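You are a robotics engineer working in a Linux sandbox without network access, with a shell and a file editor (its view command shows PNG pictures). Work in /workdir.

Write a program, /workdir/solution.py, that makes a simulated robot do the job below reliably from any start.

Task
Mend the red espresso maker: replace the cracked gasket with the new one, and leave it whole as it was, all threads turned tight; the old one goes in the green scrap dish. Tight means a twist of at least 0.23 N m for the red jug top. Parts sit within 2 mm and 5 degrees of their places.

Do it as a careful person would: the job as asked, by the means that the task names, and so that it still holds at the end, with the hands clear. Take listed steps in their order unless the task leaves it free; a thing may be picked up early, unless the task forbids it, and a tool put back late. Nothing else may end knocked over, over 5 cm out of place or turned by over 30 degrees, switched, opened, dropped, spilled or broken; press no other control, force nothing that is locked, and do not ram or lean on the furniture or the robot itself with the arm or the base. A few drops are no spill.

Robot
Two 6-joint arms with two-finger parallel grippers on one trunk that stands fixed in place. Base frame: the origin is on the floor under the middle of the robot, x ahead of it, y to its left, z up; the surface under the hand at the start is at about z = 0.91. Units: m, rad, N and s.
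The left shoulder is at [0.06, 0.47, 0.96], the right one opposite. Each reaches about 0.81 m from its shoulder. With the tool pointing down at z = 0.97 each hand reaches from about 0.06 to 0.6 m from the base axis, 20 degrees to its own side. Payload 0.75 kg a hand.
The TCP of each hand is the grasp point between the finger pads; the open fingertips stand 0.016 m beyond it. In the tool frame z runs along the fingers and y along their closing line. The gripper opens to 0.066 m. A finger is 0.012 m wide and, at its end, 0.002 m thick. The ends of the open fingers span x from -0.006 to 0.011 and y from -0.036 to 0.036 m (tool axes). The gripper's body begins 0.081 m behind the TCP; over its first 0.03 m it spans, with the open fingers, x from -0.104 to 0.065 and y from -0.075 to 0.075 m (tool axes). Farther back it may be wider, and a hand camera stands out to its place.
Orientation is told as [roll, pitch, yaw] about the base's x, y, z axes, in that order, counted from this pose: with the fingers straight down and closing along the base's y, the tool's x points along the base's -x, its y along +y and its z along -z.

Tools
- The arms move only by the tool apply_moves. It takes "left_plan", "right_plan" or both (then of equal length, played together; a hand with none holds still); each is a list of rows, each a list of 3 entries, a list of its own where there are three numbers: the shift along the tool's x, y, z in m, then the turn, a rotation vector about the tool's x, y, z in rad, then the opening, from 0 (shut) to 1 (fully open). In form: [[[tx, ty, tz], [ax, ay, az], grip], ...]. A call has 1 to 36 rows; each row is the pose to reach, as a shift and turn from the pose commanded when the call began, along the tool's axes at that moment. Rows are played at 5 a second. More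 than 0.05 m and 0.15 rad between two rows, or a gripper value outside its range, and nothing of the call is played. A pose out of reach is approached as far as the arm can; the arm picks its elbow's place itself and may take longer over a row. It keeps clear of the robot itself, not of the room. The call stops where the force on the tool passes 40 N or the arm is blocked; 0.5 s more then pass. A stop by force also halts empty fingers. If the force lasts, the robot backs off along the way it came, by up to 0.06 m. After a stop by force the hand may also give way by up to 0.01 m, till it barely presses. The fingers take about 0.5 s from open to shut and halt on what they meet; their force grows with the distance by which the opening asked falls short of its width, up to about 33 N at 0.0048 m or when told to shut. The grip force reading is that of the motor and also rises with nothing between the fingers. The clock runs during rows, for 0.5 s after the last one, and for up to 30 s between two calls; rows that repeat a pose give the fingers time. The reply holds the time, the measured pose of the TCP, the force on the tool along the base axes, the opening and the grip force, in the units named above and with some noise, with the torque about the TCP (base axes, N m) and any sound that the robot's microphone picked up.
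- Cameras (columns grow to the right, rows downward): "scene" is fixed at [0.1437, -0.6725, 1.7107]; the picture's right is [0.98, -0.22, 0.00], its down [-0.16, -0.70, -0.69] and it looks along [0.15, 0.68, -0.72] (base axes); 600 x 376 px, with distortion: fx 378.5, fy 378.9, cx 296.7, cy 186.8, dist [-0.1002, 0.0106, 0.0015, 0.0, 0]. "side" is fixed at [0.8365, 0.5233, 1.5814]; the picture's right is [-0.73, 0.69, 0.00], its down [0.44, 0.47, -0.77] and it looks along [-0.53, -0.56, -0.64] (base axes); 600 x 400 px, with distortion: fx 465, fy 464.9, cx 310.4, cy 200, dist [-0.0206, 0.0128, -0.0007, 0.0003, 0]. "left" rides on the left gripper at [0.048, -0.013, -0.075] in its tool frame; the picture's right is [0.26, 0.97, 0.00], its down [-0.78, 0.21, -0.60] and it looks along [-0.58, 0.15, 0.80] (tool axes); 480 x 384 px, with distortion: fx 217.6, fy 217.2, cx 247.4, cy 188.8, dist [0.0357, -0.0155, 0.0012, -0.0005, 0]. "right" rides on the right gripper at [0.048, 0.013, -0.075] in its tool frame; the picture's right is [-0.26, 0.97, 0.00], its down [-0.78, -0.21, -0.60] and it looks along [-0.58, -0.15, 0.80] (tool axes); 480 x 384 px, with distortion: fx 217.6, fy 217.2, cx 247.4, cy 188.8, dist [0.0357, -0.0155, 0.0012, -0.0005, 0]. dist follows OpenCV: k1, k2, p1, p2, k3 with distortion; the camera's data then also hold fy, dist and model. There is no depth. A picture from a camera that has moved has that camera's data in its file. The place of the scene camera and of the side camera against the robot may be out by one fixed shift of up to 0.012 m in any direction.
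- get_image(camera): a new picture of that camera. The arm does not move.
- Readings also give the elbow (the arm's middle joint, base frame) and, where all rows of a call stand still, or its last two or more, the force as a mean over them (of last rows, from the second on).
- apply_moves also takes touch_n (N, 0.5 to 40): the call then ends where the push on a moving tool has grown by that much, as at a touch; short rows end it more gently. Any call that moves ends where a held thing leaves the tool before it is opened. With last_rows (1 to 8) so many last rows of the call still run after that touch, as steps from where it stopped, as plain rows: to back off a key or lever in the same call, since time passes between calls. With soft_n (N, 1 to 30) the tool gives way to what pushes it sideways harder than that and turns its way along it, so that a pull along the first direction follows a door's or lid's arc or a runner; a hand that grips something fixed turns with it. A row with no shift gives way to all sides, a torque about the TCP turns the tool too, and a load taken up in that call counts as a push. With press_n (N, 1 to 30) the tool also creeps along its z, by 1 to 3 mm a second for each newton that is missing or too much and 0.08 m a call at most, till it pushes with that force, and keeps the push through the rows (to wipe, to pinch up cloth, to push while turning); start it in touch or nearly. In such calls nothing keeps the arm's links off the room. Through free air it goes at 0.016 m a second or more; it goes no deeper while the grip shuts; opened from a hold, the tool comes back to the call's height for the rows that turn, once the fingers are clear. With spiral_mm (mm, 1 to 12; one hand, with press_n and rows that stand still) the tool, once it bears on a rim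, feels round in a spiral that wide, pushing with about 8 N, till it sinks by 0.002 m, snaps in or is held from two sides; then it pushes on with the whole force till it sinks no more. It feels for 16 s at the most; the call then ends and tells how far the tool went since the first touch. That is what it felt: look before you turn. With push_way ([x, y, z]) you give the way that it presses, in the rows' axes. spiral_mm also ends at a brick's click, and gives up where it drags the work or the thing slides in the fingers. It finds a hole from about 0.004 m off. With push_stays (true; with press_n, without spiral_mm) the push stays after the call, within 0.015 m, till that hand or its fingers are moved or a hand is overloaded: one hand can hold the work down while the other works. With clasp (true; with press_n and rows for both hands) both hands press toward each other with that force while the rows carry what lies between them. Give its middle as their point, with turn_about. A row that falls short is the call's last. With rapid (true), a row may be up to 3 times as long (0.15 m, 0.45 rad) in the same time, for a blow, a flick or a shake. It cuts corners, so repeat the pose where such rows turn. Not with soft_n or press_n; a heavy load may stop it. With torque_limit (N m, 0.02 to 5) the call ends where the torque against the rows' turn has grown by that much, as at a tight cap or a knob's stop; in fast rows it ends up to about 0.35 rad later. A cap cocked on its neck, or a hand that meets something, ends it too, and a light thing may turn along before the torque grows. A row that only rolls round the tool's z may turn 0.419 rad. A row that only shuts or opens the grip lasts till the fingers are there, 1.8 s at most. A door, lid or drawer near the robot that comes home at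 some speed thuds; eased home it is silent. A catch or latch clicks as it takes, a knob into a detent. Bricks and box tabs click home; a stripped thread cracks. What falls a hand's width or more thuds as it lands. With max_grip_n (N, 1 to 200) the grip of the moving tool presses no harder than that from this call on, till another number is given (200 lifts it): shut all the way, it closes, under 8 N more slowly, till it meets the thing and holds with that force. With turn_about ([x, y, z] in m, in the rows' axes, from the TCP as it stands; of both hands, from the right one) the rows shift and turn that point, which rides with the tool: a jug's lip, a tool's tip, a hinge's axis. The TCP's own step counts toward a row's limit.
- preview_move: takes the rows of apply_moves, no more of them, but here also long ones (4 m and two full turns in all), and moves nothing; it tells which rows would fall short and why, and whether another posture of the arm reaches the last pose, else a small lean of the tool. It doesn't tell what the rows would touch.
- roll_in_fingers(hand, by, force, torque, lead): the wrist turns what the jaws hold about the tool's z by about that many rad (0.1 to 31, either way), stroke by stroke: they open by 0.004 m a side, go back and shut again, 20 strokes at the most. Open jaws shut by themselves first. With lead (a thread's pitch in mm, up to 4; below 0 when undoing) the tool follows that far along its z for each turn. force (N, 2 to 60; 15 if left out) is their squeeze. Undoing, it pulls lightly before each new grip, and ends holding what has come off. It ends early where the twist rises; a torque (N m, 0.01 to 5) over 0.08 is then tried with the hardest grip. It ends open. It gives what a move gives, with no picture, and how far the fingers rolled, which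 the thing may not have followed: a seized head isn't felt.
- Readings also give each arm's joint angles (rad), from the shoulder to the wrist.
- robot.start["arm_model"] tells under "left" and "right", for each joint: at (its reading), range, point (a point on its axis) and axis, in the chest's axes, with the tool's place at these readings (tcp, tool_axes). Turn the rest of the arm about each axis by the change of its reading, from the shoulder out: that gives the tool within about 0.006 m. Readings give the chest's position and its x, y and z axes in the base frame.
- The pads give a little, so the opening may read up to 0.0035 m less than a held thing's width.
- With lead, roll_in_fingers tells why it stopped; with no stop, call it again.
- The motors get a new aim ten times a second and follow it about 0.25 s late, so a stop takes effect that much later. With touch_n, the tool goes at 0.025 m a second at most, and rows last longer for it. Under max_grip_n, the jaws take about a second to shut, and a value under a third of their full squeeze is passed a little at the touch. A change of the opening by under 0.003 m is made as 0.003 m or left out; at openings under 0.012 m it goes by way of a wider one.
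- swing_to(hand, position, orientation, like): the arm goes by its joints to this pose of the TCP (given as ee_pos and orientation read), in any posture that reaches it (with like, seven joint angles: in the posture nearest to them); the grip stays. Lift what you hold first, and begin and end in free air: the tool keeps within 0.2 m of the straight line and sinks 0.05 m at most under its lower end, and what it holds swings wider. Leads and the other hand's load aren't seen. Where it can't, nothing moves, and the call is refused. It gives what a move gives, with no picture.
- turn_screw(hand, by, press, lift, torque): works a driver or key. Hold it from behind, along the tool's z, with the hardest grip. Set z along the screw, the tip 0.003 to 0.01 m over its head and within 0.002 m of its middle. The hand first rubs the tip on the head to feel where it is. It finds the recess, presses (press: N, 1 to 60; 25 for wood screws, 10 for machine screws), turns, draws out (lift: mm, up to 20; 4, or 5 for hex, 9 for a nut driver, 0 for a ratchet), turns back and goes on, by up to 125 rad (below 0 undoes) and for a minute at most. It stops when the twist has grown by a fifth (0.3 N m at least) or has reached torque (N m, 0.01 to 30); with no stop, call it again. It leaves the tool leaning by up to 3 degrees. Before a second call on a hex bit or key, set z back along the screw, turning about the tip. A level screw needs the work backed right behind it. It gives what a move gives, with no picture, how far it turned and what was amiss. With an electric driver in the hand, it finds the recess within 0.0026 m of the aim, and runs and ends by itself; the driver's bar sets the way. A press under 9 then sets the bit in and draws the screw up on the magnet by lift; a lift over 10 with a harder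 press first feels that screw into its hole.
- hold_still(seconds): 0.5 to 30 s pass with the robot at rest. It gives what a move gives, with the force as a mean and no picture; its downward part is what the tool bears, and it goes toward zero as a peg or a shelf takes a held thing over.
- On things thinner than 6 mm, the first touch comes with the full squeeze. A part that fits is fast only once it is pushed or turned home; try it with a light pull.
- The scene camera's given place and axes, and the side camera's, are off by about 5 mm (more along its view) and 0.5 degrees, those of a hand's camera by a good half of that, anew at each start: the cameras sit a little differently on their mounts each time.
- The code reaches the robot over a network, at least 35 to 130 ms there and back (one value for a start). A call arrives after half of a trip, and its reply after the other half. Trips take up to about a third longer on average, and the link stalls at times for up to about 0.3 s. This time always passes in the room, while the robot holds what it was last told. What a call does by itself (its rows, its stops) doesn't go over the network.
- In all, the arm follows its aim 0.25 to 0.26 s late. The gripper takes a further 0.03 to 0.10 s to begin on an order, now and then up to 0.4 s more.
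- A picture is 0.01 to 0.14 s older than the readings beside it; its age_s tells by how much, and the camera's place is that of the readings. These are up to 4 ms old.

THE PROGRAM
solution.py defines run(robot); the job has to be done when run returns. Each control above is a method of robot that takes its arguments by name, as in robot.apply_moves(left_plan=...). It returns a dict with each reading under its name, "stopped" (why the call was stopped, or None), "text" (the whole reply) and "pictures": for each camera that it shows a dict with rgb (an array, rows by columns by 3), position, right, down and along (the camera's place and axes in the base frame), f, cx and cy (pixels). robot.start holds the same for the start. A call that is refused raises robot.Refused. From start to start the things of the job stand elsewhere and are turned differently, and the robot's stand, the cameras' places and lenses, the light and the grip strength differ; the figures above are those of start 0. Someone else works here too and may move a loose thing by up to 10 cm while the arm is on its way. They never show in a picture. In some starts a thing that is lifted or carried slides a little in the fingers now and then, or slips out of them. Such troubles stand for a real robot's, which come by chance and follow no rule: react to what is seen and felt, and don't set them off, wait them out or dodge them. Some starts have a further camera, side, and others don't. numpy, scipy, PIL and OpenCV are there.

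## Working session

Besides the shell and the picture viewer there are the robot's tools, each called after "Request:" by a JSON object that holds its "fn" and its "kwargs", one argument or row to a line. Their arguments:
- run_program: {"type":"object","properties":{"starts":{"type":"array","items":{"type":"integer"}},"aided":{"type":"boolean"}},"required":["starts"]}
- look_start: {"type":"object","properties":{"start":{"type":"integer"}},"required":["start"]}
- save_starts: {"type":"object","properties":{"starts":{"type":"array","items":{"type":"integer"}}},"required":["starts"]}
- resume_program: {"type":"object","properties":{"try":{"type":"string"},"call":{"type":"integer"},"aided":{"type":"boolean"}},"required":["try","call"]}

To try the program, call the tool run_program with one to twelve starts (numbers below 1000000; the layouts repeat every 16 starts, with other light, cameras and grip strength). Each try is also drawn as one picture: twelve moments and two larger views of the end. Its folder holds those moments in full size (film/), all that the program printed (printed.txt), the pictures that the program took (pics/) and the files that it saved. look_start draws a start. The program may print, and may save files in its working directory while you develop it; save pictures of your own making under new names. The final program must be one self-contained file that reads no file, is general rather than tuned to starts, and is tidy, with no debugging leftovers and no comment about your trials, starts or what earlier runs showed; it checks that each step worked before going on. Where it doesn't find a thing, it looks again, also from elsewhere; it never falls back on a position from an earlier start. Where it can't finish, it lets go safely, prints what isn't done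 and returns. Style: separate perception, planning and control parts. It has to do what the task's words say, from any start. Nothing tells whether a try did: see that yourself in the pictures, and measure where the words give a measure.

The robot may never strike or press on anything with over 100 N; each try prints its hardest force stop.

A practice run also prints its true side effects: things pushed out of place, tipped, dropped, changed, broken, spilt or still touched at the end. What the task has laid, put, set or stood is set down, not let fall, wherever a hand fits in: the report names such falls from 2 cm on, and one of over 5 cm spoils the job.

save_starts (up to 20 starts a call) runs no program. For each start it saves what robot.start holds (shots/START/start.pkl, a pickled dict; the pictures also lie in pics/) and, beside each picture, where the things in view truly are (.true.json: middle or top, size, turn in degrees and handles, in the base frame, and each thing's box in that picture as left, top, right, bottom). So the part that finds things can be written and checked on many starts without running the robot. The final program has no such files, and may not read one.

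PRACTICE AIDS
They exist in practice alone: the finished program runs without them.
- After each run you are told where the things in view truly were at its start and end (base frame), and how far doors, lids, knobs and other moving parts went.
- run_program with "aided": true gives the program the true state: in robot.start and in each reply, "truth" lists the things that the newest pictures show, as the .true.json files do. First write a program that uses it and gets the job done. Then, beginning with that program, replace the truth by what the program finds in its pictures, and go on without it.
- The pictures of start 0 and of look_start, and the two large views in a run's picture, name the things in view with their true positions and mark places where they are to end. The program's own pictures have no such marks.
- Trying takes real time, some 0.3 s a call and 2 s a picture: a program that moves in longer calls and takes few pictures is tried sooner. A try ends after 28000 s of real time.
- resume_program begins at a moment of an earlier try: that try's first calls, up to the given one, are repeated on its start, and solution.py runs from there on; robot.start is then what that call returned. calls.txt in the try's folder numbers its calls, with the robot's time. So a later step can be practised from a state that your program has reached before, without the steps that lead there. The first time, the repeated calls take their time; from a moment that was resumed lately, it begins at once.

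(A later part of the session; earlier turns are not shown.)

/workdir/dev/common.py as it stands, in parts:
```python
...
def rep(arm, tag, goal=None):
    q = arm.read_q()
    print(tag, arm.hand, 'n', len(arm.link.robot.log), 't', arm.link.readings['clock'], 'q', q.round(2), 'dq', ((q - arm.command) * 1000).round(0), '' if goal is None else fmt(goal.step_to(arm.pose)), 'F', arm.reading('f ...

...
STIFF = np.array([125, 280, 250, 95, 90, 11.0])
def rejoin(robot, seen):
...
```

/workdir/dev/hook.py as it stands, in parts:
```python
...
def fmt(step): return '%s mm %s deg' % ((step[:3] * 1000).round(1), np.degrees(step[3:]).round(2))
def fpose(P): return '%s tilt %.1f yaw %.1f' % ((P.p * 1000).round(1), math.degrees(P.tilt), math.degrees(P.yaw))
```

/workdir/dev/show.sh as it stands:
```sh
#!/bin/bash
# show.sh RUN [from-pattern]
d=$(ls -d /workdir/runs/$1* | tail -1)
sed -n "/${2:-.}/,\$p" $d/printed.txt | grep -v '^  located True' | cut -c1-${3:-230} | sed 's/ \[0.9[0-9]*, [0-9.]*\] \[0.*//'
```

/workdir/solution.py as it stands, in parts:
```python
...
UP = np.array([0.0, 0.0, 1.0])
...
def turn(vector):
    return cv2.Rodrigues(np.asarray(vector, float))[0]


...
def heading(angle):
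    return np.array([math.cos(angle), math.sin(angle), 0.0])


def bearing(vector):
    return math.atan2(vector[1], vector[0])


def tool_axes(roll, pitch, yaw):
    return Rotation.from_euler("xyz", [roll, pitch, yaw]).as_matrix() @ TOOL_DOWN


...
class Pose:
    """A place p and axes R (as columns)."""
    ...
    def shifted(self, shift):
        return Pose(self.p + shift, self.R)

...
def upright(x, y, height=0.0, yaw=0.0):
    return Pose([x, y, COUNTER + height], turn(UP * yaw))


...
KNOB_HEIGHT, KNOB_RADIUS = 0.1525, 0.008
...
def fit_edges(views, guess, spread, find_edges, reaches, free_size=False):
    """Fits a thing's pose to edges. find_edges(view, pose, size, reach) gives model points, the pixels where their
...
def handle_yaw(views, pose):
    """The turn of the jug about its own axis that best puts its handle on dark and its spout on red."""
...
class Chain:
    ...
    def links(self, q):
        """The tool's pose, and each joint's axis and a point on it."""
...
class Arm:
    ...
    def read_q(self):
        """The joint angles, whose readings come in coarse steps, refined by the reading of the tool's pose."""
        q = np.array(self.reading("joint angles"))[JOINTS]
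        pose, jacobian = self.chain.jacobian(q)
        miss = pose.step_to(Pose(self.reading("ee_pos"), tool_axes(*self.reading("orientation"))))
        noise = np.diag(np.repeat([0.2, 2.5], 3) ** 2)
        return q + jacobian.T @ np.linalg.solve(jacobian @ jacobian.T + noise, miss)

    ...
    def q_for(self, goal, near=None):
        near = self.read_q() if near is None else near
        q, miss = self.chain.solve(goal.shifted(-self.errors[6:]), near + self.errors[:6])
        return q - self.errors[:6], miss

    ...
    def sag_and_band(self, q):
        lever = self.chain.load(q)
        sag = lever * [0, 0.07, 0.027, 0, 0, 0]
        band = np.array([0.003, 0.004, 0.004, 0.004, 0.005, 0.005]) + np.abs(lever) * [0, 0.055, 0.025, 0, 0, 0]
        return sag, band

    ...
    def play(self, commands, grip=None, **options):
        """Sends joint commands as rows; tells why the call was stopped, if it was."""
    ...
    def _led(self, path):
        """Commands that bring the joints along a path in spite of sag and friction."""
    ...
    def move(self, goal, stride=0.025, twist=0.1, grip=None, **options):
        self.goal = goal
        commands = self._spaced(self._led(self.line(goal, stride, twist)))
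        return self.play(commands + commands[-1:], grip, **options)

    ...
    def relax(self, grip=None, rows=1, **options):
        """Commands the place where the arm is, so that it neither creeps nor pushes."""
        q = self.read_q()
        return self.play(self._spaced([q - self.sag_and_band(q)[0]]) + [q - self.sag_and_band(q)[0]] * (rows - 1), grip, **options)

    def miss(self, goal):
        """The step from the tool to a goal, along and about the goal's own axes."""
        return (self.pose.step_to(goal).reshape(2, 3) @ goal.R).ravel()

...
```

```bash
cd /workdir; dev/show.sh 023 '^plate' 200| sed 's/q \[[^]]*\] dq/dq/' | grep -v 'truth \(filter\|crack\)'
```

```text
plate [380.5 127.2 974.5] tilt 0.3 yaw 0.3
jug [329.9 331.7 861. ] tilt 0.0 yaw -8.0 0.9065420560747663
jug [329.6 331.4 861. ] tilt 0.0 yaw -8.0 0.9565217391304348
settle True 1 [-0.2 -0.5 -0.4] mm [-0.38 -0.11  0.11] deg
shut left n 20 t 247.7 dq [-1. 14.  6.  2.  0. -2.] [-0.5 -0.3 -0.5] mm [-0.   -0.3   0.09] deg F [2.0, -0.7, 3.9] T [0.06, 0.16, 0.01] o 0.015 33.0 None
      truth red jug top [0.339, 0.32, 0.964] 172.0 0
jug [329.2 331.4 861. ] tilt 0.0 yaw -8.0 0.9841269841269841
held [  0.6   0.9 158.7] tilt 179.6 yaw -56.0
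lifted left n 22 t 250.0 dq [ 1.  3. 19. -0. -2.  3.]  F [-3.7, 2.4, -6.4] T [-0.14, -0.1, -0.02] o 0.015 33.1 None
      truth red jug top [0.336, 0.321, 1.04] 172.0 0
held [  0.7   1.1 158.5] tilt 179.6 yaw -56.0 0.9206349206349206
over left n 24 t 253.2 dq [-8. 11.  3.  3.  5. -0.] [ 1.9  1.  -1.4] mm [ 0.27  0.41 -0.04] deg F [-7.6, 8.9, -7.4] T [-0.16, -0.04, 0.02] o 0.015 32.7 None
settle True 7 [ 0.1 -0.2 -0.6] mm [-0.01 -0.06  0.13] deg
      truth two-cup boiler [0.379, 0.119, 0.939] -120.0 0
      truth red jug top [0.389, 0.113, 1.034] 153.0 0
expected [380.1 127.1 931.3] tilt 0.1 yaw -27.6
seen     [381.4 128.7 931. ] tilt 0.9 yaw -27.6 0.9183673469387755
down 0.018 left n 35 t 267.7 dq [ 1. 31. -4. -0.  5.  7.] [-0.1 -0.3 -0.2] mm [0.01 0.   0.11] deg F [5.8, -5.9, 3.0] T [0.12, 0.12, 0.0] o 0.015 33.0 None
      truth two-cup boiler [0.379, 0.119, 0.939] -120.0 0
      truth red jug top [0.389, 0.113, 1.03] 153.0 0
expected [380.2 127.1 927.8] tilt 0.1 yaw -27.6
seen     [379.4 127.8 927.3] tilt 0.6 yaw -27.6 0.8410596026490066
down 0.014 left n 38 t 270.3 dq [ 0. 52. -7.  1.  9.  6.] [ 0.1 -0.2 -1.1] mm [0.19 0.21 0.13] deg F [8.6, -9.3, 3.4] T [0.09, 0.16, -0.04] o 0.015 32.8 None
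      truth two-cup boiler [0.379, 0.119, 0.939] -120.0 0
      truth red jug top [0.389, 0.113, 1.025] 153.0 0
expected [380.2 127.3 922.7] tilt 0.3 yaw -27.6
seen     [379.3 127.7 922.3] tilt 0.8 yaw -27.6 0.8441558441558441
down 0.01 left n 41 t 272.9 dq [ 0. 49. -1.  1.  5.  4.] [-0.3  0.1 -1.9] mm [0.22 0.23 0.01] deg F [9.2, -8.8, 2.9] T [0.04, 0.1, 0.02] o 0.015 33.1 None
      truth two-cup boiler [0.379, 0.119, 0.939] -120.0 0
      truth red jug top [0.389, 0.114, 1.021] 153.0 0
expected [379.8 127.9 918.4] tilt 0.3 yaw -27.6
seen     [379.  127.9 918. ] tilt 0.6 yaw -27.6 0.8397435897435898
down 0.006 left n 44 t 275.4 dq [ 1. 44. -1. -1.  4.  4.] [-0.5  0.3  0.8] mm [-0.05 -0.1   0.06] deg F [8.8, -8.2, 4.6] T [0.1, 0.28, -0.01] o 0.015 33.3 None
      truth two-cup boiler [0.379, 0.119, 0.939] -120.0 0
      truth red jug top [0.389, 0.114, 1.019] 153.0 0
expected [380.3 127.4 916.7] tilt 0.2 yaw -27.7
seen     [378.7 127.8 916.3] tilt 0.5 yaw -27.7 0.8641975308641975
down 0.002 left n 47 t 278.2 dq [ 2.  2.  5. -4. -6.  3.] [-0.4  0.3  4.4] mm [-0.63 -0.81  0.03] deg F [5.7, -5.9, 14.1] T [0.16, 0.1, -0.03] o 0.015 33.0 None
      truth two-cup boiler [0.379, 0.119, 0.939] -120.0 0
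      truth red jug top [0.389, 0.114, 1.019] 153.0 0
expected [382.3 125.7 916.5] tilt 1.0 yaw -27.7
seen     [378.6 127.9 916.2] tilt 0.7 yaw -27.7 0.8888888888888888
CALLS 49
press left n 50 t 280.6 dq [-0.  5. -3.  2. -3. -0.]  F [6.7, -6.9, 16.2] T [0.12, 0.09, 0.01] o 0.015 33.2 None
      truth two-cup boiler [0.379, 0.119, 0.939] -120.0 0
      truth red jug top [0.389, 0.114, 1.019] 153.0 0
expected [382.3 125.7 916.5] tilt 1.1 yaw -27.7
seen     [378.6 127.8 916.2] tilt 0.7 yaw -27.7 0.8895705521472392
roll left n 53 t 283.7 dq [ 0.  4. -3.  3. -2. 11.]  F [0.3, -0.4, 4.2] T [-0.19, -0.11, 0.08] o 0.015 33.0 None
      truth two-cup boiler [0.378, 0.12, 0.939] -122.0 0
      truth red jug top [0.381, 0.108, 1.018] 105.0 0
expected [381.9 126.9 916.1] tilt 1.1 yaw -76.0
seen     [379.2 129.6 916. ] tilt 0.6 yaw -76.0 0.7964071856287425
roll left n 56 t 286.9 dq [ 1.  3. -4.  5. -1.  9.]  F [1.5, -2.5, 7.5] T [-0.06, 0.03, 0.06] o 0.015 32.9 None
      truth two-cup boiler [0.378, 0.12, 0.939] -123.0 0
      truth red jug top [0.372, 0.11, 1.018] 56.0 0
expected [382.6 127.  915.3] tilt 1.3 yaw -124.7
seen     [380.2 127.7 915.2] tilt 0.5 yaw -124.7 0.7763975155279503
roll left n 59 t 290.0 dq [ 0.  1. -3.  5. -1.  7.]  F [-1.8, 1.0, 3.4] T [-0.22, -0.09, 0.08] o 0.015 32.8 None
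      truth two-cup boiler [0.378, 0.12, 0.939] -123.0 0
      truth red jug top [0.366, 0.118, 1.017] 8.0 0
expected [382.6 126.3 914.7] tilt 1.4 yaw -173.5
seen     [380.7 126.1 914.6] tilt 1.1 yaw -173.5 0.8012048192771084
roll left n 62 t 293.1 dq [ 2.  1. -4.  3.  1. 16.]  F [-3.6, 2.6, 2.2] T [-0.15, -0.03, 0.07] o 0.015 33.4 None
      truth two-cup boiler [0.377, 0.12, 0.939] -124.0 0
      truth red jug top [0.369, 0.127, 1.017] -40.0 0
expected [381.9 126.1 913.7] tilt 1.4 yaw 138.3
seen     [378.3 125.9 913.7] tilt 1.1 yaw 138.3 0.7888198757763976
roll left n 65 t 296.3 dq [ 2.  1. -6.  3.  1. 11.]  F [3.0, -2.6, 11.3] T [0.19, 0.13, 0.06] o 0.0151 33.0 None
      truth two-cup boiler [0.377, 0.12, 0.939] -124.0 0
      truth red jug top [0.377, 0.131, 1.016] -88.0 0
expected [380.9 125.9 913.6] tilt 1.1 yaw 89.2
seen     [379.5 128.2 913.7] tilt 0.2 yaw 89.2 0.7483443708609272
roll left n 68 t 299.4 dq [ 2. -1. -5.  1.  1. 16.]  F [-2.3, 1.6, 3.3] T [-0.24, -0.06, 0.09] o 0.0151 32.6 None
      truth two-cup boiler [0.378, 0.12, 0.939] -125.0 0
      truth red jug top [0.386, 0.128, 1.016] -136.0 0
expected [380.2 127.  912.8] tilt 0.6 yaw 40.9
seen     [377.1 129.  913.1] tilt 1.0 yaw 40.9 0.7875
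```

```bash
cd /workdir; cat > dev/e20.py <<'E'
RESUME = ('012', 8)
TIP = np.array([0.0045, 0, 0.0166])
def explore(robot, seen):
    link, cm, L, R, look = rejoin(robot, seen)
    pot = upright(0.379, 0.128); az = bearing(pot.p - L.chain.shoulder)
    def settle(goal, slack, arm=L):
        n = len(robot.log); ok = arm.settle(goal, slack, 12); print('settle', ok, len(robot.log) - n, fmt(arm.miss(goal)))
    def offset(q, F):
        pose, axes, points = L.chain.links(q)
        return np.cross(axes, pose.p - points)[:, 2] * -F / STIFF
    FINE = np.array([0.001, 0.001, 0.001, 0.008, 0.008, 0.05])
    sgn = np.sign(L.chain.links(L.read_q())[1][5][2])
    L.relax(0.5, 3); L.move(L.pose.shifted(UP * 0.03))
    Rt = tool_axes(0, 0, az + 2.7)
    L.play([L.command + [0, 0, 0, 0, 0, 5.2 * (i + 1) / 18] for i in range(18)])
    L.move(Pose(pot.p + UP * 0.19, Rt)); v = look(L)
    jug, size, share = fit_edges([v], pot.shifted(UP * 0.003), [.01, .01, 0.0, 0, 0, 0], jug_edges, (15, 8, 4, 3)); print('jug', fpose(handle_yaw([v], jug)), share)
    goal = Pose(jug.p + UP * KNOB_HEIGHT - Rt @ [0.001, 0, 0.007], Rt)
    L.move(goal, 0.01, grip=0.5); settle(goal, FINE); L.relax(0.0, 4)
    q = L.read_q(); base = q - L.sag_and_band(q)[0]
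    L.play([base + offset(q, 14)] * 2); rep(L, 'press')
    for k in range(18):
        c = L.command.copy(); by = 0.9 if k < 3 else 0.18
        L.play([c + [0, 0, 0, 0, 0, -sgn * by * (i + 1) / 6] + offset(q, by) * (i + 1) / 6 for i in range(6)]); rep(L, 'roll'); look(L, 'jug', 'boiler')
        t = {t['name']: t for t in robot.truth}
        if t['two-cup boiler']['yaw'] < -134: break
    L.relax(0.5, 3); L.move(L.pose.shifted(UP * 0.04)); v = look(L, 'jug', 'boiler')
    jug, size, share = fit_edges([v], pot, [.01, .01, 0.0, 0, 0, 0], jug_edges, (15, 8, 4, 3)); jug = handle_yaw([v], jug); print('jug', fpose(jug), share)
    print('CALLS', len(robot.log))
E
cat src/*.py dev/hook.py dev/common.py dev/e20.py > solution.py
```

```text
(no output)
```

Request:
{"fn": "resume_program", "kwargs": {
  "try": "023_start0",
  "call": 214,
  "aided": true
}}

```text
start 0: the program ran to its end; ended at 350 s after 36 calls; force stops 0; side effects: none; picture: runs/024_start0/film.png
truly, at the start (base frame, m): two-cup boiler middle [0.379, 0.115, 0.939], turned -136.0 degrees; new gasket middle [0.442, -0.023, 0.932], turned -96.0 degrees; red jug top middle [0.387, 0.123, 1.013], turned -136.0 degrees; scrap top [0.485, 0.299, 0.914], turned 148.0 degrees; green scrap dish middle [0.485, 0.299, 0.919], turned 148.0 degrees; spares box middle [0.442, -0.023, 0.92], turned -96.0 degrees; kitchen scale tare button middle [0.664, 0.185, 0.929], slid to -0.0 (shut 0.0, open 0.002)
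truly, at the end (base frame, m): two-cup boiler middle [0.375, 0.123, 0.939], turned -135.0 degrees; new gasket middle [0.442, -0.023, 0.932], turned -96.0 degrees; filter plate middle [0.375, 0.123, 0.974], turned -135.0 degrees; red jug top middle [0.364, 0.125, 1.013], turned -12.0 degrees; cracked gasket middle [0.375, 0.123, 0.971], turned -135.0 degrees; scrap top [0.485, 0.299, 0.914], turned 148.0 degrees; spares box middle [0.442, -0.023, 0.92], turned -96.0 degrees; green scrap dish middle [0.485, 0.299, 0.919], turned 148.0 degrees; kitchen scale tare button middle [0.664, 0.185, 0.929], slid to -0.0 (shut 0.0, open 0.002); top cutlery unit drawer middle [0.54, -0.148, 0.78], slid to 0.0 (shut 0.0, open 0.475); saucer middle [0.7, 0.05, 0.918], turned -90.0 degrees; pantry cupboard drawer middle [0.54, 0.285, 0.781], slid to 0.0 (shut 0.0, open 0.475); saucer middle [0.68, -0.09, 0.918], turned -90.0 degrees; kitchen scale middle [0.75, 0.24, 0.919], turned -90.0 degrees
truly, parts that move: kitchen scale tare button slides from 0 (shut) to 2 (open) mm: -0 at the start, -0 to -0 on the way, -0 at the end; pantry cupboard drawer slides from 0 (shut) to 475 (open) mm: 0 at the start, 0 to 0 on the way, 0 at the end; top cutlery unit drawer slides from 0 (shut) to 475 (open) mm: 0 at the start, 0 to 0 on the way, 0 at the end
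 0 [0.91, 0.968] [0.077, 0.077, 0.058]
      truth red jug top [0.366, 0.115, 1.014] 39.0 0 [0.96, 1.068] [0.117, 0.074, 0.107]
roll left n 32 t 338.1 q [ 0.79  0.41  0.96  0.11  1.79 -0.73] dq [ 5. -9. -0.  2.  1. 11.]  F [-6.6, 3.8, 4.0] T [-0.19, -0.17, 0.1] o 0.0151 33.0 None
  located True 395 surprise [-0.1 -0.3 -0.1] mm [-0.   -0.02  0.06] deg
      truth two-cup boiler [0.375, 0.123, 0.939] -133.0 0 [0.91, 0.968] [0.077, 0.077, 0.058]
      truth red jug top [0.365, 0.117, 1.014] 29.0 0 [0.96, 1.067] [0.117, 0.074, 0.107]
roll left n 34 t 340.5 q [ 0.79  0.41  0.96  0.11  1.79 -0.91] dq [ 5. -9. -1.  2.  1. 13.]  F [-3.6, 0.8, 10.0] T [0.13, -0.1, 0.05] o 0.0151 33.0 None
  located True 433 surprise [-0.1  0.1  0.2] mm [0.02 0.03 0.01] deg
      truth two-cup boiler [0.375, 0.123, 0.939] -134.0 0 [0.91, 0.968] [0.077, 0.077, 0.058]
      truth red jug top [0.364, 0.119, 1.014] 19.0 0 [0.96, 1.067] [0.117, 0.074, 0.107]
roll left n 36 t 342.9 q [ 0.79  0.41  0.96  0.11  1.79 -1.09] dq [ 5. -7. -4.  2.  5. 10.]  F [-7.8, 4.5, 6.2] T [0.02, -0.14, 0.15] o 0.0151 33.1 None
  located True 393 surprise [-0.2 -0.  -0.1] mm [-0.03 -0.03 -0.06] deg
      truth two-cup boiler [0.375, 0.123, 0.939] -134.0 0 [0.91, 0.968] [0.077, 0.077, 0.058]
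      truth red jug top [0.364, 0.121, 1.014] 9.0 0 [0.96, 1.067] [0.117, 0.074, 0.107]
roll left n 38 t 345.2 q [ 0.79  0.41  0.96  0.11  1.79 -1.27] dq [ 4. -7. -4.  2.  5.  8.]  F [-0.2, -1.0, 13.8] T [0.15, -0.03, 0.09] o 0.0151 33.3 None
  located True 278 surprise [-0.3  0.1  0.1] mm [ 0.03 -0.   -0.05] deg
      truth two-cup boiler [0.375, 0.123, 0.939] -134.0 0 [0.91, 0.968] [0.077, 0.077, 0.058]
      truth red jug top [0.364, 0.123, 1.013] -2.0 0 [0.96, 1.067] [0.117, 0.074, 0.107]
roll left n 40 t 347.4 q [ 0.79  0.41  0.97  0.11  1.78 -1.45] dq [  3. -11.   3.   2.  -2.   5.]  F [4.0, -4.8, 19.5] T [0.21, 0.09, 0.09] o 0.0151 33.4 None
  located True 220 surprise [-0.3  0.2 -0.2] mm [ 0.01 -0.01  0.04] deg
      truth two-cup boiler [0.375, 0.123, 0.939] -135.0 0 [0.91, 0.968] [0.077, 0.077, 0.058]
      truth red jug top [0.364, 0.125, 1.013] -12.0 0 [0.96, 1.067] [0.117, 0.074, 0.107]
  located True 293 surprise [-0.2  0.5 -0. ] mm [ 0.02  0.03 -0.07] deg
      truth two-cup boiler [0.375, 0.123, 0.939] -135.0 0 [0.91, 0.968] [0.077, 0.077, 0.058]
      truth red jug top [0.364, 0.125, 1.013] -12.0 0 [0.96, 1.067] [0.117, 0.074, 0.107]
jug [377.  131.2 910. ] tilt 0.0 yaw 164.0 0.8478260869565217
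CALLS 44
```

```bash
cd /workdir; dev/show.sh 024 'errors' 200| grep -v 'truth \(filter\|crack\)'; tail -1 runs/024*/calls.txt
```

```text
errors [ 1.69  0.47 -0.25 -6.28 -0.87  0.37] [-3.9  1.6  1.4]
errors [-0.5  -0.43  0.77  1.53  0.58 -2.41] [8.  8.3 3. ]
jug [379.7 128.4 913. ] tilt 0.0 yaw 44.0 0.9139784946236559
settle True 1 [ 0.5  0.1 -0.8] mm [ 0.1   0.12 -0.14] deg
press left n 19 t 322.0 q [0.78 0.41 0.95 0.11 1.78 2.68] dq [ 1. -3. -5.  3. -5.  2.]  F [3.8, -3.6, 14.0] T [-0.07, -0.12, 0.02] o 0.0151 33.2 None
roll left n 20 t 323.8 q [0.78 0.41 0.96 0.11 1.78 1.79] dq [ 1. -5. -4. -1. -5. 11.]  F [1.6, -2.4, 11.8] T [-0.2, -0.2, 0.12] o 0.0151 33.0 None
      truth two-cup boiler [0.378, 0.12, 0.939] -125.0 0
      truth red jug top [0.389, 0.119, 1.015] 173.0 0
roll left n 22 t 326.1 q [0.78 0.41 0.96 0.11 1.78 0.89] dq [ 2. -8.  1.  4. -3.  9.]  F [-5.2, 3.0, 5.2] T [-0.07, -0.17, 0.13] o 0.0151 33.1 None
      truth two-cup boiler [0.375, 0.121, 0.939] -130.0 0
      truth red jug top [0.381, 0.112, 1.015] 121.0 0
roll left n 24 t 328.5 q [ 0.78  0.41  0.96  0.11  1.79 -0.01] dq [ 3. -9.  0.  5. -1. 10.]  F [-4.6, 2.0, 5.8] T [-0.04, -0.2, 0.12] o 0.0151 33.2 None
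      truth two-cup boiler [0.374, 0.122, 0.939] -132.0 0
      truth red jug top [0.371, 0.111, 1.014] 70.0 0
roll left n 26 t 331.0 q [ 0.79  0.41  0.96  0.11  1.79 -0.19] dq [ 4. -8. -0.  4.  1. 12.]  F [-3.7, 1.7, 8.5] T [-0.13, -0.07, 0.1] o 0.0151 33.5 None
      truth two-cup boiler [0.374, 0.122, 0.939] -132.0 0
      truth red jug top [0.369, 0.112, 1.014] 60.0 0
roll left n 28 t 333.4 q [ 0.79  0.41  0.96  0.11  1.79 -0.37] dq [ 4. -8. -0.  3.  0.  7.]  F [-4.0, 1.7, 8.8] T [0.11, -0.09, 0.08] o 0.0151 33.4 None
      truth two-cup boiler [0.374, 0.123, 0.939] -133.0 0
      truth red jug top [0.367, 0.114, 1.014] 49.0 0
roll left n 30 t 335.8 q [ 0.79  0.41  0.96  0.11  1.79 -0.55] dq [ 4. -9. -0.  3. -1. 11.]  F [-3.2, 1.0, 10.6] T [-0.15, -0.02, 0.07] o 0.0151 33.1 None
      truth two-cup boiler [0.374, 0.123, 0.939] -133.0 0
      truth red jug top [0.366, 0.115, 1.014] 39.0 0
roll left n 32 t 338.1 q [ 0.79  0.41  0.96  0.11  1.79 -0.73] dq [ 5. -9. -0.  2.  1. 11.]  F [-6.6, 3.8, 4.0] T [-0.19, -0.17, 0.1] o 0.0151 33.0 None
      truth two-cup boiler [0.375, 0.123, 0.939] -133.0 0
      truth red jug top [0.365, 0.117, 1.014] 29.0 0
roll left n 34 t 340.5 q [ 0.79  0.41  0.96  0.11  1.79 -0.91] dq [ 5. -9. -1.  2.  1. 13.]  F [-3.6, 0.8, 10.0] T [0.13, -0.1, 0.05] o 0.0151 33.0 None
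      truth two-cup boiler [0.375, 0.123, 0.939] -134.0 0
      truth red jug top [0.364, 0.119, 1.014] 19.0 0
roll left n 36 t 342.9 q [ 0.79  0.41  0.96  0.11  1.79 -1.09] dq [ 5. -7. -4.  2.  5. 10.]  F [-7.8, 4.5, 6.2] T [0.02, -0.14, 0.15] o 0.0151 33.1 None
      truth two-cup boiler [0.375, 0.123, 0.939] -134.0 0
      truth red jug top [0.364, 0.121, 1.014] 9.0 0
roll left n 38 t 345.2 q [ 0.79  0.41  0.96  0.11  1.79 -1.27] dq [ 4. -7. -4.  2.  5.  8.]  F [-0.2, -1.0, 13.8] T [0.15, -0.03, 0.09] o 0.0151 33.3 None
      truth two-cup boiler [0.375, 0.123, 0.939] -134.0 0
      truth red jug top [0.364, 0.123, 1.013] -2.0 0
roll left n 40 t 347.4 q [ 0.79  0.41  0.97  0.11  1.78 -1.45] dq [  3. -11.   3.   2.  -2.   5.]  F [4.0, -4.8, 19.5] T [0.21, 0.09, 0.09] o 0.0151 33.4 None
      truth two-cup boiler [0.375, 0.123, 0.939] -135.0 0
      truth red jug top [0.364, 0.125, 1.013] -12.0 0
      truth two-cup boiler [0.375, 0.123, 0.939] -135.0 0
      truth red jug top [0.364, 0.125, 1.013] -12.0 0
jug [377.  131.2 910. ] tilt 0.0 yaw 164.0 0.8478260869565217
CALLS 44
250 350.4 s get_image
```

```bash
cd /workdir; cat > dev/e21.py <<'E'
RESUME = ('012', 8)
TIP = np.array([0.0045, 0, 0.0166])
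def explore(robot, seen):
    link, cm, L, R, look = rejoin(robot, seen)
    def settle(goal, slack, arm=L):
        n = len(robot.log); ok = arm.settle(goal, slack, 12); print('settle', ok, len(robot.log) - n, fmt(arm.miss(goal)))
    FINE = np.array([0.0015, 0.001, 0.0015, 0.015, 0.015, 0.03])
    v = look(L); w = look(R)
    jug, size, share = fit_edges([v, w], upright(0.377, 0.131), [.01, .01, 0.0, 0, 0, 0], jug_edges, (15, 8, 4, 3)); jug = handle_yaw([v, w], jug); print('jug', fpose(jug), share)
    az = bearing(jug.p - R.chain.shoulder) - 0.35
    Rh = tool_axes(0, -math.radians(90 - 22), az)
    def hold_pose(jug, back, up=0.0):
        return Pose(jug.p + UP * (0.036 + up) - heading(az) * back - Rh @ [0.0045, 0, 0.0165], Rh)
    R.move(hold_pose(jug, 0.10, 0.02), grip=1.0); R.move(hold_pose(jug, 0.06, 0.0)); look(R)
    R.move(hold_pose(jug, 0.035, 0.0), 0.01); settle(R.goal, FINE, R); look(R)
    for back in (0.015, 0.003):
        R.move(hold_pose(jug, back, 0.0), 0.005); settle(R.goal, FINE, R); look(R)
    R.relax(0.0, 4); rep(R, 'shut', R.goal); look(R, 'jug', 'boiler')
    def spanner(angle, roll=0.0, up=0.0):
        return jug @ Pose([0, 0, 0], turn(UP * -angle)) @ Pose([0.0265, -0.0142, 0.1315 + up], tool_axes(0, 0, -math.radians(39.2 + 180) + roll))
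    L.move(L.pose.shifted(UP * 0.01), grip=1.0)
    L.move(spanner(0, 0.15, 0.06)); rep(L, 'above', L.goal); v = look(L)
    jug, size, share = fit_edges([v], jug, [.01, .01, 0, 0, 0, 0], jug_edges, (15, 8, 4, 3)); jug = handle_yaw([v], jug); print('jug', fpose(jug), size, share)
    L.move(spanner(0, 0.15, 0.022), 0.01); settle(L.goal, FINE); look(L)
    L.move(spanner(0, 0.15), 0.005); settle(L.goal, FINE); rep(L, 'in', L.goal); look(L)
    L.move(spanner(0), twist=0.04); rep(L, 'contact', L.goal); look(L, 'jug', 'boiler')
    a = 0
    for k in range(30):
        step = 0.1
        path = [L.q_for(spanner(a + step * s))[0] for s in (0.33, 0.66, 1)]
        a += step
        cs = L._led(path)
        L.play(cs + cs[-1:] * 2); rep(L, 'crank', spanner(a))
        v = look(L, 'jug', 'boiler')
        if (L.read_q() - L.command)[5] > 0.06: break
E
cat src/*.py dev/hook.py dev/common.py dev/e21.py > solution.py
```

```text
(no output)
```

Request:
{"fn": "resume_program", "kwargs": {
  "try": "024_start0",
  "call": 250,
  "aided": true
}}

```text
start 0: the program ran to its end; ended at 458 s after 92 calls; force stops 0; side effects: sp top is still touched; picture: runs/025_start0/film.png
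truly, at the start (base frame, m): two-cup boiler middle [0.379, 0.115, 0.939], turned -136.0 degrees; new gasket middle [0.442, -0.023, 0.932], turned -96.0 degrees; red jug top middle [0.387, 0.123, 1.013], turned -136.0 degrees; scrap top [0.485, 0.299, 0.914], turned 148.0 degrees; green scrap dish middle [0.485, 0.299, 0.919], turned 148.0 degrees; spares box middle [0.442, -0.023, 0.92], turned -96.0 degrees; kitchen scale tare button middle [0.664, 0.185, 0.929], slid to -0.0 (shut 0.0, open 0.002)
truly, at the end (base frame, m): two-cup boiler middle [0.396, 0.105, 0.944], turned 84.0 degrees; new gasket middle [0.442, -0.023, 0.932], turned -96.0 degrees; red jug top middle [0.402, 0.113, 1.018], turned 176.0 degrees; scrap top [0.485, 0.299, 0.914], turned 148.0 degrees; spares box middle [0.442, -0.023, 0.92], turned -96.0 degrees; green scrap dish middle [0.485, 0.299, 0.919], turned 148.0 degrees; kitchen scale tare button middle [0.664, 0.185, 0.929], slid to -0.0 (shut 0.0, open 0.002); pantry cupboard drawer middle [0.54, 0.285, 0.781], slid to 0.0 (shut 0.0, open 0.475); saucer middle [0.7, 0.05, 0.918], turned -90.0 degrees; saucer middle [0.68, -0.09, 0.918], turned -90.0 degrees; top cutlery unit drawer middle [0.54, -0.148, 0.78], slid to 0.0 (shut 0.0, open 0.475); kitchen scale middle [0.75, 0.24, 0.919], turned -90.0 degrees
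truly, parts that move: kitchen scale tare button slides from 0 (shut) to 2 (open) mm: -0 at the start, -0 to -0 on the way, -0 at the end; pantry cupboard drawer slides from 0 (shut) to 475 (open) mm: 0 at the start, 0 to 0 on the way, 0 at the end; top cutlery unit drawer slides from 0 (shut) to 475 (open) mm: 0 at the start, 0 to 0 on the way, 0 at the end; second cutlery unit drawer slides from 0 (shut) to 475 (open) mm: 0 at the start, 0 to 0 on the way, 0 at the end
18 surprise [-0.3  0.1 -0. ] mm [ 0.07 -0.06 -0.  ] deg
      truth two-cup boiler [0.4, 0.114, 0.943] 109.0 8 [0.909, 0.978] [0.077, 0.077, 0.058]
      truth red jug top [0.405, 0.126, 1.017] -159.0 8 [0.958, 1.076] [0.117, 0.074, 0.107]
crank left n 91 t 450.5 q [ 0.74  0.5   0.91  0.11  1.74 -2.73] dq [-8.  4. 12. -2. -7.  3.] [ 2.4  1.2 -0.8] mm [-0.01 -0.06  0.18] deg F [-6.3, 5.4, -3.2] T [-0.04, -0.14, 0.07] o 0.066 0.1 None
  located True 117 surprise [ 0.3 -0.2 -0. ] mm [ 0.05  0.07 -0.04] deg
      truth two-cup boiler [0.398, 0.113, 0.943] 103.0 7 [0.909, 0.978] [0.077, 0.077, 0.058]
      truth red jug top [0.405, 0.124, 1.017] -165.0 7 [0.958, 1.076] [0.117, 0.074, 0.107]
crank left n 93 t 452.4 q [ 0.75  0.51  0.89  0.11  1.74 -2.82] dq [-5.  7.  8. -3. -3.  3.] [ 1.6  0.4 -0.8] mm [ 0.18 -0.03  0.02] deg F [-6.6, 6.7, -4.6] T [-0.06, -0.15, 0.1] o 0.066 0.5 None
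  located True 123 surprise [0.2 0.2 0. ] mm [-0.03  0.04  0.04] deg
      truth two-cup boiler [0.396, 0.11, 0.943] 98.0 7 [0.909, 0.978] [0.077, 0.077, 0.058]
      truth red jug top [0.404, 0.121, 1.017] -171.0 7 [0.958, 1.076] [0.117, 0.074, 0.107]
crank left n 95 t 454.4 q [ 0.75  0.51  0.89  0.11  1.74 -2.91] dq [-7. 11. 18. -2. -5.  5.] [ 1.1  1.7 -0.1] mm [-0.02  0.01  0.24] deg F [-3.0, 2.9, -4.0] T [-0.11, -0.1, 0.08] o 0.066 0.0 None
  located True 113 surprise [-0.1  0.  -0.1] mm [ 0.02 -0.07  0.05] deg
      truth two-cup boiler [0.395, 0.11, 0.944] 94.0 8 [0.909, 0.978] [0.077, 0.077, 0.058]
      truth red jug top [0.403, 0.12, 1.017] -174.0 8 [0.958, 1.076] [0.117, 0.074, 0.107]
crank left n 97 t 456.3 q [ 0.76  0.52  0.87  0.11  1.75 -3.01] dq [-5.  7.  5. -2. -2.  9.] [ 1.8  0.  -0.3] mm [ 0.02 -0.05  0.35] deg F [-6.6, 7.2, -3.9] T [-0.04, -0.18, 0.12] o 0.066 0.0 None
  located True 127 surprise [-0.2  0.4  0.1] mm [-0.04 -0.01 -0.02] deg
      truth two-cup boiler [0.395, 0.107, 0.943] 88.0 8 [0.909, 0.978] [0.077, 0.077, 0.058]
      truth red jug top [0.404, 0.116, 1.017] -180.0 8 [0.958, 1.077] [0.117, 0.074, 0.107]
crank left n 99 t 458.2 q [ 0.77  0.53  0.85  0.11  1.76 -3.06] dq [-2. 14.  4. -4.  1.  7.] [ 0.3 -0.3  1.8] mm [ 0.05 -0.18  2.51] deg F [-6.5, 9.3, -6.3] T [-0.13, -0.04, 0.03] o 0.066 0.0 None
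  located True 123 surprise [-0.   0.1 -0. ] mm [-0.03 -0.03  0.01] deg
      truth two-cup boiler [0.396, 0.105, 0.944] 84.0 8 [0.908, 0.98] [0.077, 0.077, 0.058]
      truth red jug top [0.402, 0.113, 1.018] 176.0 8 [0.956, 1.08] [0.117, 0.074, 0.107]
```

```bash
cd /workdir; dev/show.sh 025 'errors' 200| sed 's/q \[[^]]*\] dq/dq/' | tr -s ' ' | awk '/truth/{printf " | %s %s %s %s", $(NF-4), $(NF-3), $(NF-2), $(NF-1); next}{printf "\n%s", $0}' | sed 's/F \[[^]]*\]//' | cut -c1-230; tail -1 runs/025*/calls.txt
```

```text
errors [ 1.69 0.47 -0.25 -6.28 -0.87 0.37] [-3.9 1.6 1.4]
errors [-0.5 -0.43 0.77 1.53 0.58 -2.41] [8. 8.3 3. ]
jug [376.9 131. 910. ] tilt 0.0 yaw 164.0 0.6684782608695652
settle True 1 [-0.2 -0.2 0. ] mm [ 0.48 0.03 -0.2 ] deg
settle True 3 [ 1. -0.3 0.4] mm [ 0.24 -0.02 -0.5 ] deg
settle True 1 [-0.6 -0.1 -0.5] mm [ 0. -0.33 -0.35] deg
shut right n 27 t 377.7 dq [ 0. 28. 6. -9. 0. 6.] [ 0.1 0.6 -0.1] mm [ 0.08 0.23 -0.01] deg  T [-0.14, -0.08, -0.23] o 0.0609 33.0 None | [0.375, 0.123, 0.939] -134.0 | [0.365, 0.125, 1.014] -12.0
above left n 30 t 382.9 dq [-1. 42. -2. -0. 3. -3.] [0.2 0.1 0.1] mm [-0.02 -0.16 0.13] deg  T [0.0, -0.02, -0.06] o 0.066 0.0 None
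jug [378.5 130.6 910. ] tilt 0.0 yaw 168.0 0.9999999994112345 0.6296296296296297
settle True 1 [ 0.5 0.8 -0.6] mm [0.06 0.25 0.1 ] deg
settle True 1 [-1.2 -0.3 0.8] mm [ 0.06 0.13 -0.07] deg
in left n 36 t 391.2 dq [ 0. 18. 8. -0. -1. 0.] [-0.6 1. 0.8] mm [-0.04 -0.14 -0.07] deg  T [-0.16, -0.09, 0.01] o 0.066 0.0 None
contact left n 38 t 393.3 dq [ 1. 10. 9. -3. 0. 13.] [-0.9 0.5 1.2] mm [0.11 0.01 0.37] deg  T [-0.15, -0.07, 0.04] o 0.066 0.2 None | [0.375, 0.123, 0.939] -134.0 | [0.365, 0.125, 1.014] -13.0
crank left n 40 t 395.5 dq [4. 7. 1. 1. 1. 7.] [-0.4 -0.3 1. ] mm [-0.14 -0.02 0.08] deg  T [0.05, 0.01, 0.12] o 0.066 0.1 None | [0.376, 0.123, 0.939] -134.0 | [0.365, 0.126, 1.014] -18.0
crank left n 42 t 397.8 dq [ 3. 6. 6. 5. -1. 16.] [-0.5 -0.5 0.6] mm [-0.16 0.02 0.58] deg  T [0.03, 0.09, 0.13] o 0.066 0.0 None | [0.376, 0.123, 0.939] -134.0 | [0.366, 0.127, 1.014] -23.0
crank left n 44 t 400.1 dq [ 4. 2. 10. 6. 1. 21.] [-1.1 -0.5 0.5] mm [-0.12 0.08 0.83] deg  T [-0.03, 0.04, 0.26] o 0.066 0.4 None | [0.376, 0.123, 0.939] -134.0 | [0.366, 0.128, 1.014] -28.0
crank left n 46 t 402.4 dq [ 6. 18. 5. 3. 3. 30.] [-0.8 -1.3 0.9] mm [0.14 0.11 1.21] deg  T [-0.19, 0.01, 0.37] o 0.066 0.4 None | [0.376, 0.123, 0.94] -134.0 | [0.367, 0.128, 1.014] -34.0
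crank left n 48 t 404.7 dq [ 5. 19. 13. 5. -3. 26.] [-1.1 -1.3 1.2] mm [-0.35 0.06 1.11] deg  T [-0.06, 0.06, 0.41] o 0.066 0.1 None | [0.376, 0.123, 0.94] -135.0 | [0.367, 0.129, 1.014] -39.0
crank left n 50 t 407.1 dq [-1. 1. 14. 4. -4. 10.] [ 0.7 0.5 -0. ] mm [-0.15 0.14 0.47] deg  T [-0.08, -0.07, 0.11] o 0.066 0.1 None | [0.377, 0.124, 0.939] -137.0 | [0.37, 0.131, 1.013] -46.0
crank left n 52 t 409.4 dq [-0. 1. 16. -0. -4. 39.] [ 1.4 1.6 -0.4] mm [ 0.18 -0.16 2.12] deg  T [-0.09, 0.19, 0.49] o 0.066 0.0 None | [0.379, 0.125, 0.939] -141.0 | [0.372, 0.133, 1.013] -50.0
crank left n 54 t 412.2 dq [-13. 3. 14. -12. -7. 11.] [ 7.3 5.8 -0.6] mm [ 0.35 -0.67 1.25] deg  T [0.09, -0.02, 0.16] o 0.066 0.1 None | [0.384, 0.131, 0.939] -151.0 | [0.378, 0.14, 1.013] -59.0
crank left n 56 t 414.5 dq [-10. 3. 10. -13. -1. 27.] [6.1 6.1 1.2] mm [ 0.52 -0.56 2.09] deg  T [0.05, 0.03, 0.38] o 0.066 0.2 None | [0.386, 0.131, 0.94] -153.0 | [0.379, 0.14, 1.014] -61.0
crank left n 59 t 417.8 dq [-0. 23. 4. -3. 3. -0.] [8. 5.7 3. ] mm [ 0.34 -0.77 1.02] deg  T [0.12, 0.12, -0.03] o 0.066 0.1 None | [0.394, 0.146, 0.943] -174.0 | [0.385, 0.154, 1.017] -82.0
crank left n 61 t 420.2 dq [-7. 3. 6. -8. 0. 8.] [4.4 3.6 1.5] mm [ 0.28 -0.34 0.73] deg  T [-0.06, -0.16, 0.08] o 0.066 0.2 None | [0.394, 0.144, 0.944] -178.0 | [0.384, 0.152, 1.017] -86.0
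crank left n 63 t 422.4 dq [-4. 6. 5. -5. 1. 6.] [3.7 1.8 0.5] mm [ 0.18 -0.25 0.45] deg  T [-0.1, -0.03, 0.03] o 0.066 0.1 None | [0.395, 0.141, 0.944] 177.0 | [0.386, 0.15, 1.017] -91.0
crank left n 65 t 424.5 dq [-1. 7. 5. -5. -0. 11.] [2.7 0.8 0.1] mm [ 0.24 -0.21 0.53] deg  T [-0.1, -0.09, 0.07] o 0.066 0.1 None | [0.397, 0.14, 0.944] 172.0 | [0.387, 0.149, 1.018] -96.0
crank left n 67 t 426.6 dq [-4. 5. 8. -4. 0. 7.] [1.7 0.9 0.1] mm [ 0.21 -0.07 0.29] deg  T [0.07, 0.11, 0.05] o 0.066 0.1 None | [0.397, 0.137, 0.944] 167.0 | [0.388, 0.147, 1.018] -101.0
crank left n 69 t 428.7 dq [-1. 8. 6. -4. 1. 9.] [ 1.5 0.4 -0.6] mm [0.33 0.01 0.31] deg  T [-0.08, -0.12, 0.06] o 0.066 0.1 None | [0.398, 0.136, 0.944] 163.0 | [0.39, 0.146, 1.018] -106.0
crank left n 71 t 430.8 dq [-3. 6. 8. -4. 0. 6.] [ 1.7 1.3 -0.7] mm [0.37 0.03 0.21] deg  T [-0.09, -0.08, 0.07] o 0.066 0.0 None | [0.399, 0.133, 0.944] 157.0 | [0.392, 0.145, 1.017] -111.0
crank left n 73 t 432.8 dq [-4. 7. 4. -2. -1. 5.] [2. 0.3 0.3] mm [-0.08 0.06 0.22] deg  T [-0.15, -0.14, 0.1] o 0.066 0.0 None | [0.4, 0.131, 0.944] 152.0 | [0.394, 0.143, 1.017] -117.0
crank left n 75 t 434.8 dq [-5. 3. 12. -3. -5. 6.] [ 2.3 1.8 -0.2] mm [ 0.16 -0.16 0.32] deg  T [0.06, 0.09, 0.06] o 0.066 0.1 None | [0.4, 0.129, 0.944] 147.0 | [0.396, 0.143, 1.017] -121.0
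crank left n 77 t 436.8 dq [ -6. -3. 22. -3. -10. 6.] [ 1.6 2.4 -0.7] mm [ 0.07 -0.18 0.32] deg  T [0.0, 0.06, 0.06] o 0.066 0.1 None | [0.399, 0.127, 0.944] 142.0 | [0.397, 0.141, 1.017] -126.0
crank left n 79 t 438.8 dq [-5. 2. 18. -4. -7. 4.] [ 1.2 1.7 -1.3] mm [0.21 0.02 0.16] deg  T [0.0, -0.07, 0.06] o 0.066 0.0 None | [0.399, 0.125, 0.943] 137.0 | [0.398, 0.139, 1.017] -131.0
crank left n 81 t 440.7 dq [-4. 9. 7. -4. -2. 4.] [ 2.5 0.9 -1.4] mm [ 0.27 -0.04 0.16] deg  T [0.02, -0.1, 0.06] o 0.066 0.1 None | [0.399, 0.122, 0.943] 132.0 | [0.401, 0.136, 1.016] -137.0
crank left n 83 t 442.7 dq [-8. 12. 1. 0. 2. 5.] [ 2.9 0.8 -1.1] mm [0.15 0.17 0.31] deg  T [-0.06, -0.06, 0.03] o 0.066 0.0 None | [0.4, 0.12, 0.943] 126.0 | [0.403, 0.134, 1.017] -143.0
crank left n 85 t 444.6 dq [-7. 8. 6. -3. 1. 5.] [ 2.5 1.6 -0.9] mm [0.29 0.08 0.32] deg  T [-0.05, -0.08, 0.05] o 0.066 0.1 None | [0.4, 0.119, 0.943] 120.0 | [0.403, 0.132, 1.017] -148.0
crank left n 87 t 446.6 dq [-6. 12. -3. -3. 4. 3.] [ 2.7 0.1 -0.4] mm [ 0.19 -0.01 0.08] deg  T [0.06, -0.02, 0.02] o 0.066 0.1 None | [0.401, 0.116, 0.944] 114.0 | [0.405, 0.128, 1.017] -154.0
crank left n 89 t 448.5 dq [-9. 16. -8. -0. 8. 5.] [ 3.4 0.6 -0.6] mm [0.18 0.26 0.37] deg  T [-0.03, -0.14, 0.04] o 0.066 0.1 None | [0.4, 0.114, 0.943] 109.0 | [0.405, 0.126, 1.017] -159.0
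crank left n 91 t 450.5 dq [-8. 4. 12. -2. -7. 3.] [ 2.4 1.2 -0.8] mm [-0.01 -0.06 0.18] deg  T [-0.04, -0.14, 0.07] o 0.066 0.1 None | [0.398, 0.113, 0.943] 103.0 | [0.405, 0.124, 1.017] -165.0
crank left n 93 t 452.4 dq [-5. 7. 8. -3. -3. 3.] [ 1.6 0.4 -0.8] mm [ 0.18 -0.03 0.02] deg  T [-0.06, -0.15, 0.1] o 0.066 0.5 None | [0.396, 0.11, 0.943] 98.0 | [0.404, 0.121, 1.017] -171.0
crank left n 95 t 454.4 dq [-7. 11. 18. -2. -5. 5.] [ 1.1 1.7 -0.1] mm [-0.02 0.01 0.24] deg  T [-0.11, -0.1, 0.08] o 0.066 0.0 None | [0.395, 0.11, 0.944] 94.0 | [0.403, 0.12, 1.017] -174.0
crank left n 97 t 456.3 dq [-5. 7. 5. -2. -2. 9.] [ 1.8 0. -0.3] mm [ 0.02 -0.05 0.35] deg  T [-0.04, -0.18, 0.12] o 0.066 0.0 None | [0.395, 0.107, 0.943] 88.0 | [0.404, 0.116, 1.017] -180.0
crank left n 99 t 458.2 dq [-2. 14. 4. -4. 1. 7.] [ 0.3 -0.3 1.8] mm [ 0.05 -0.18 2.51] deg  T [-0.13, -0.04, 0.03] o 0.066 0.0 None | [0.396, 0.105, 0.944] 84.0 | [0.402, 0.113, 1.018] 176.0
342 458.3 s get_image
```

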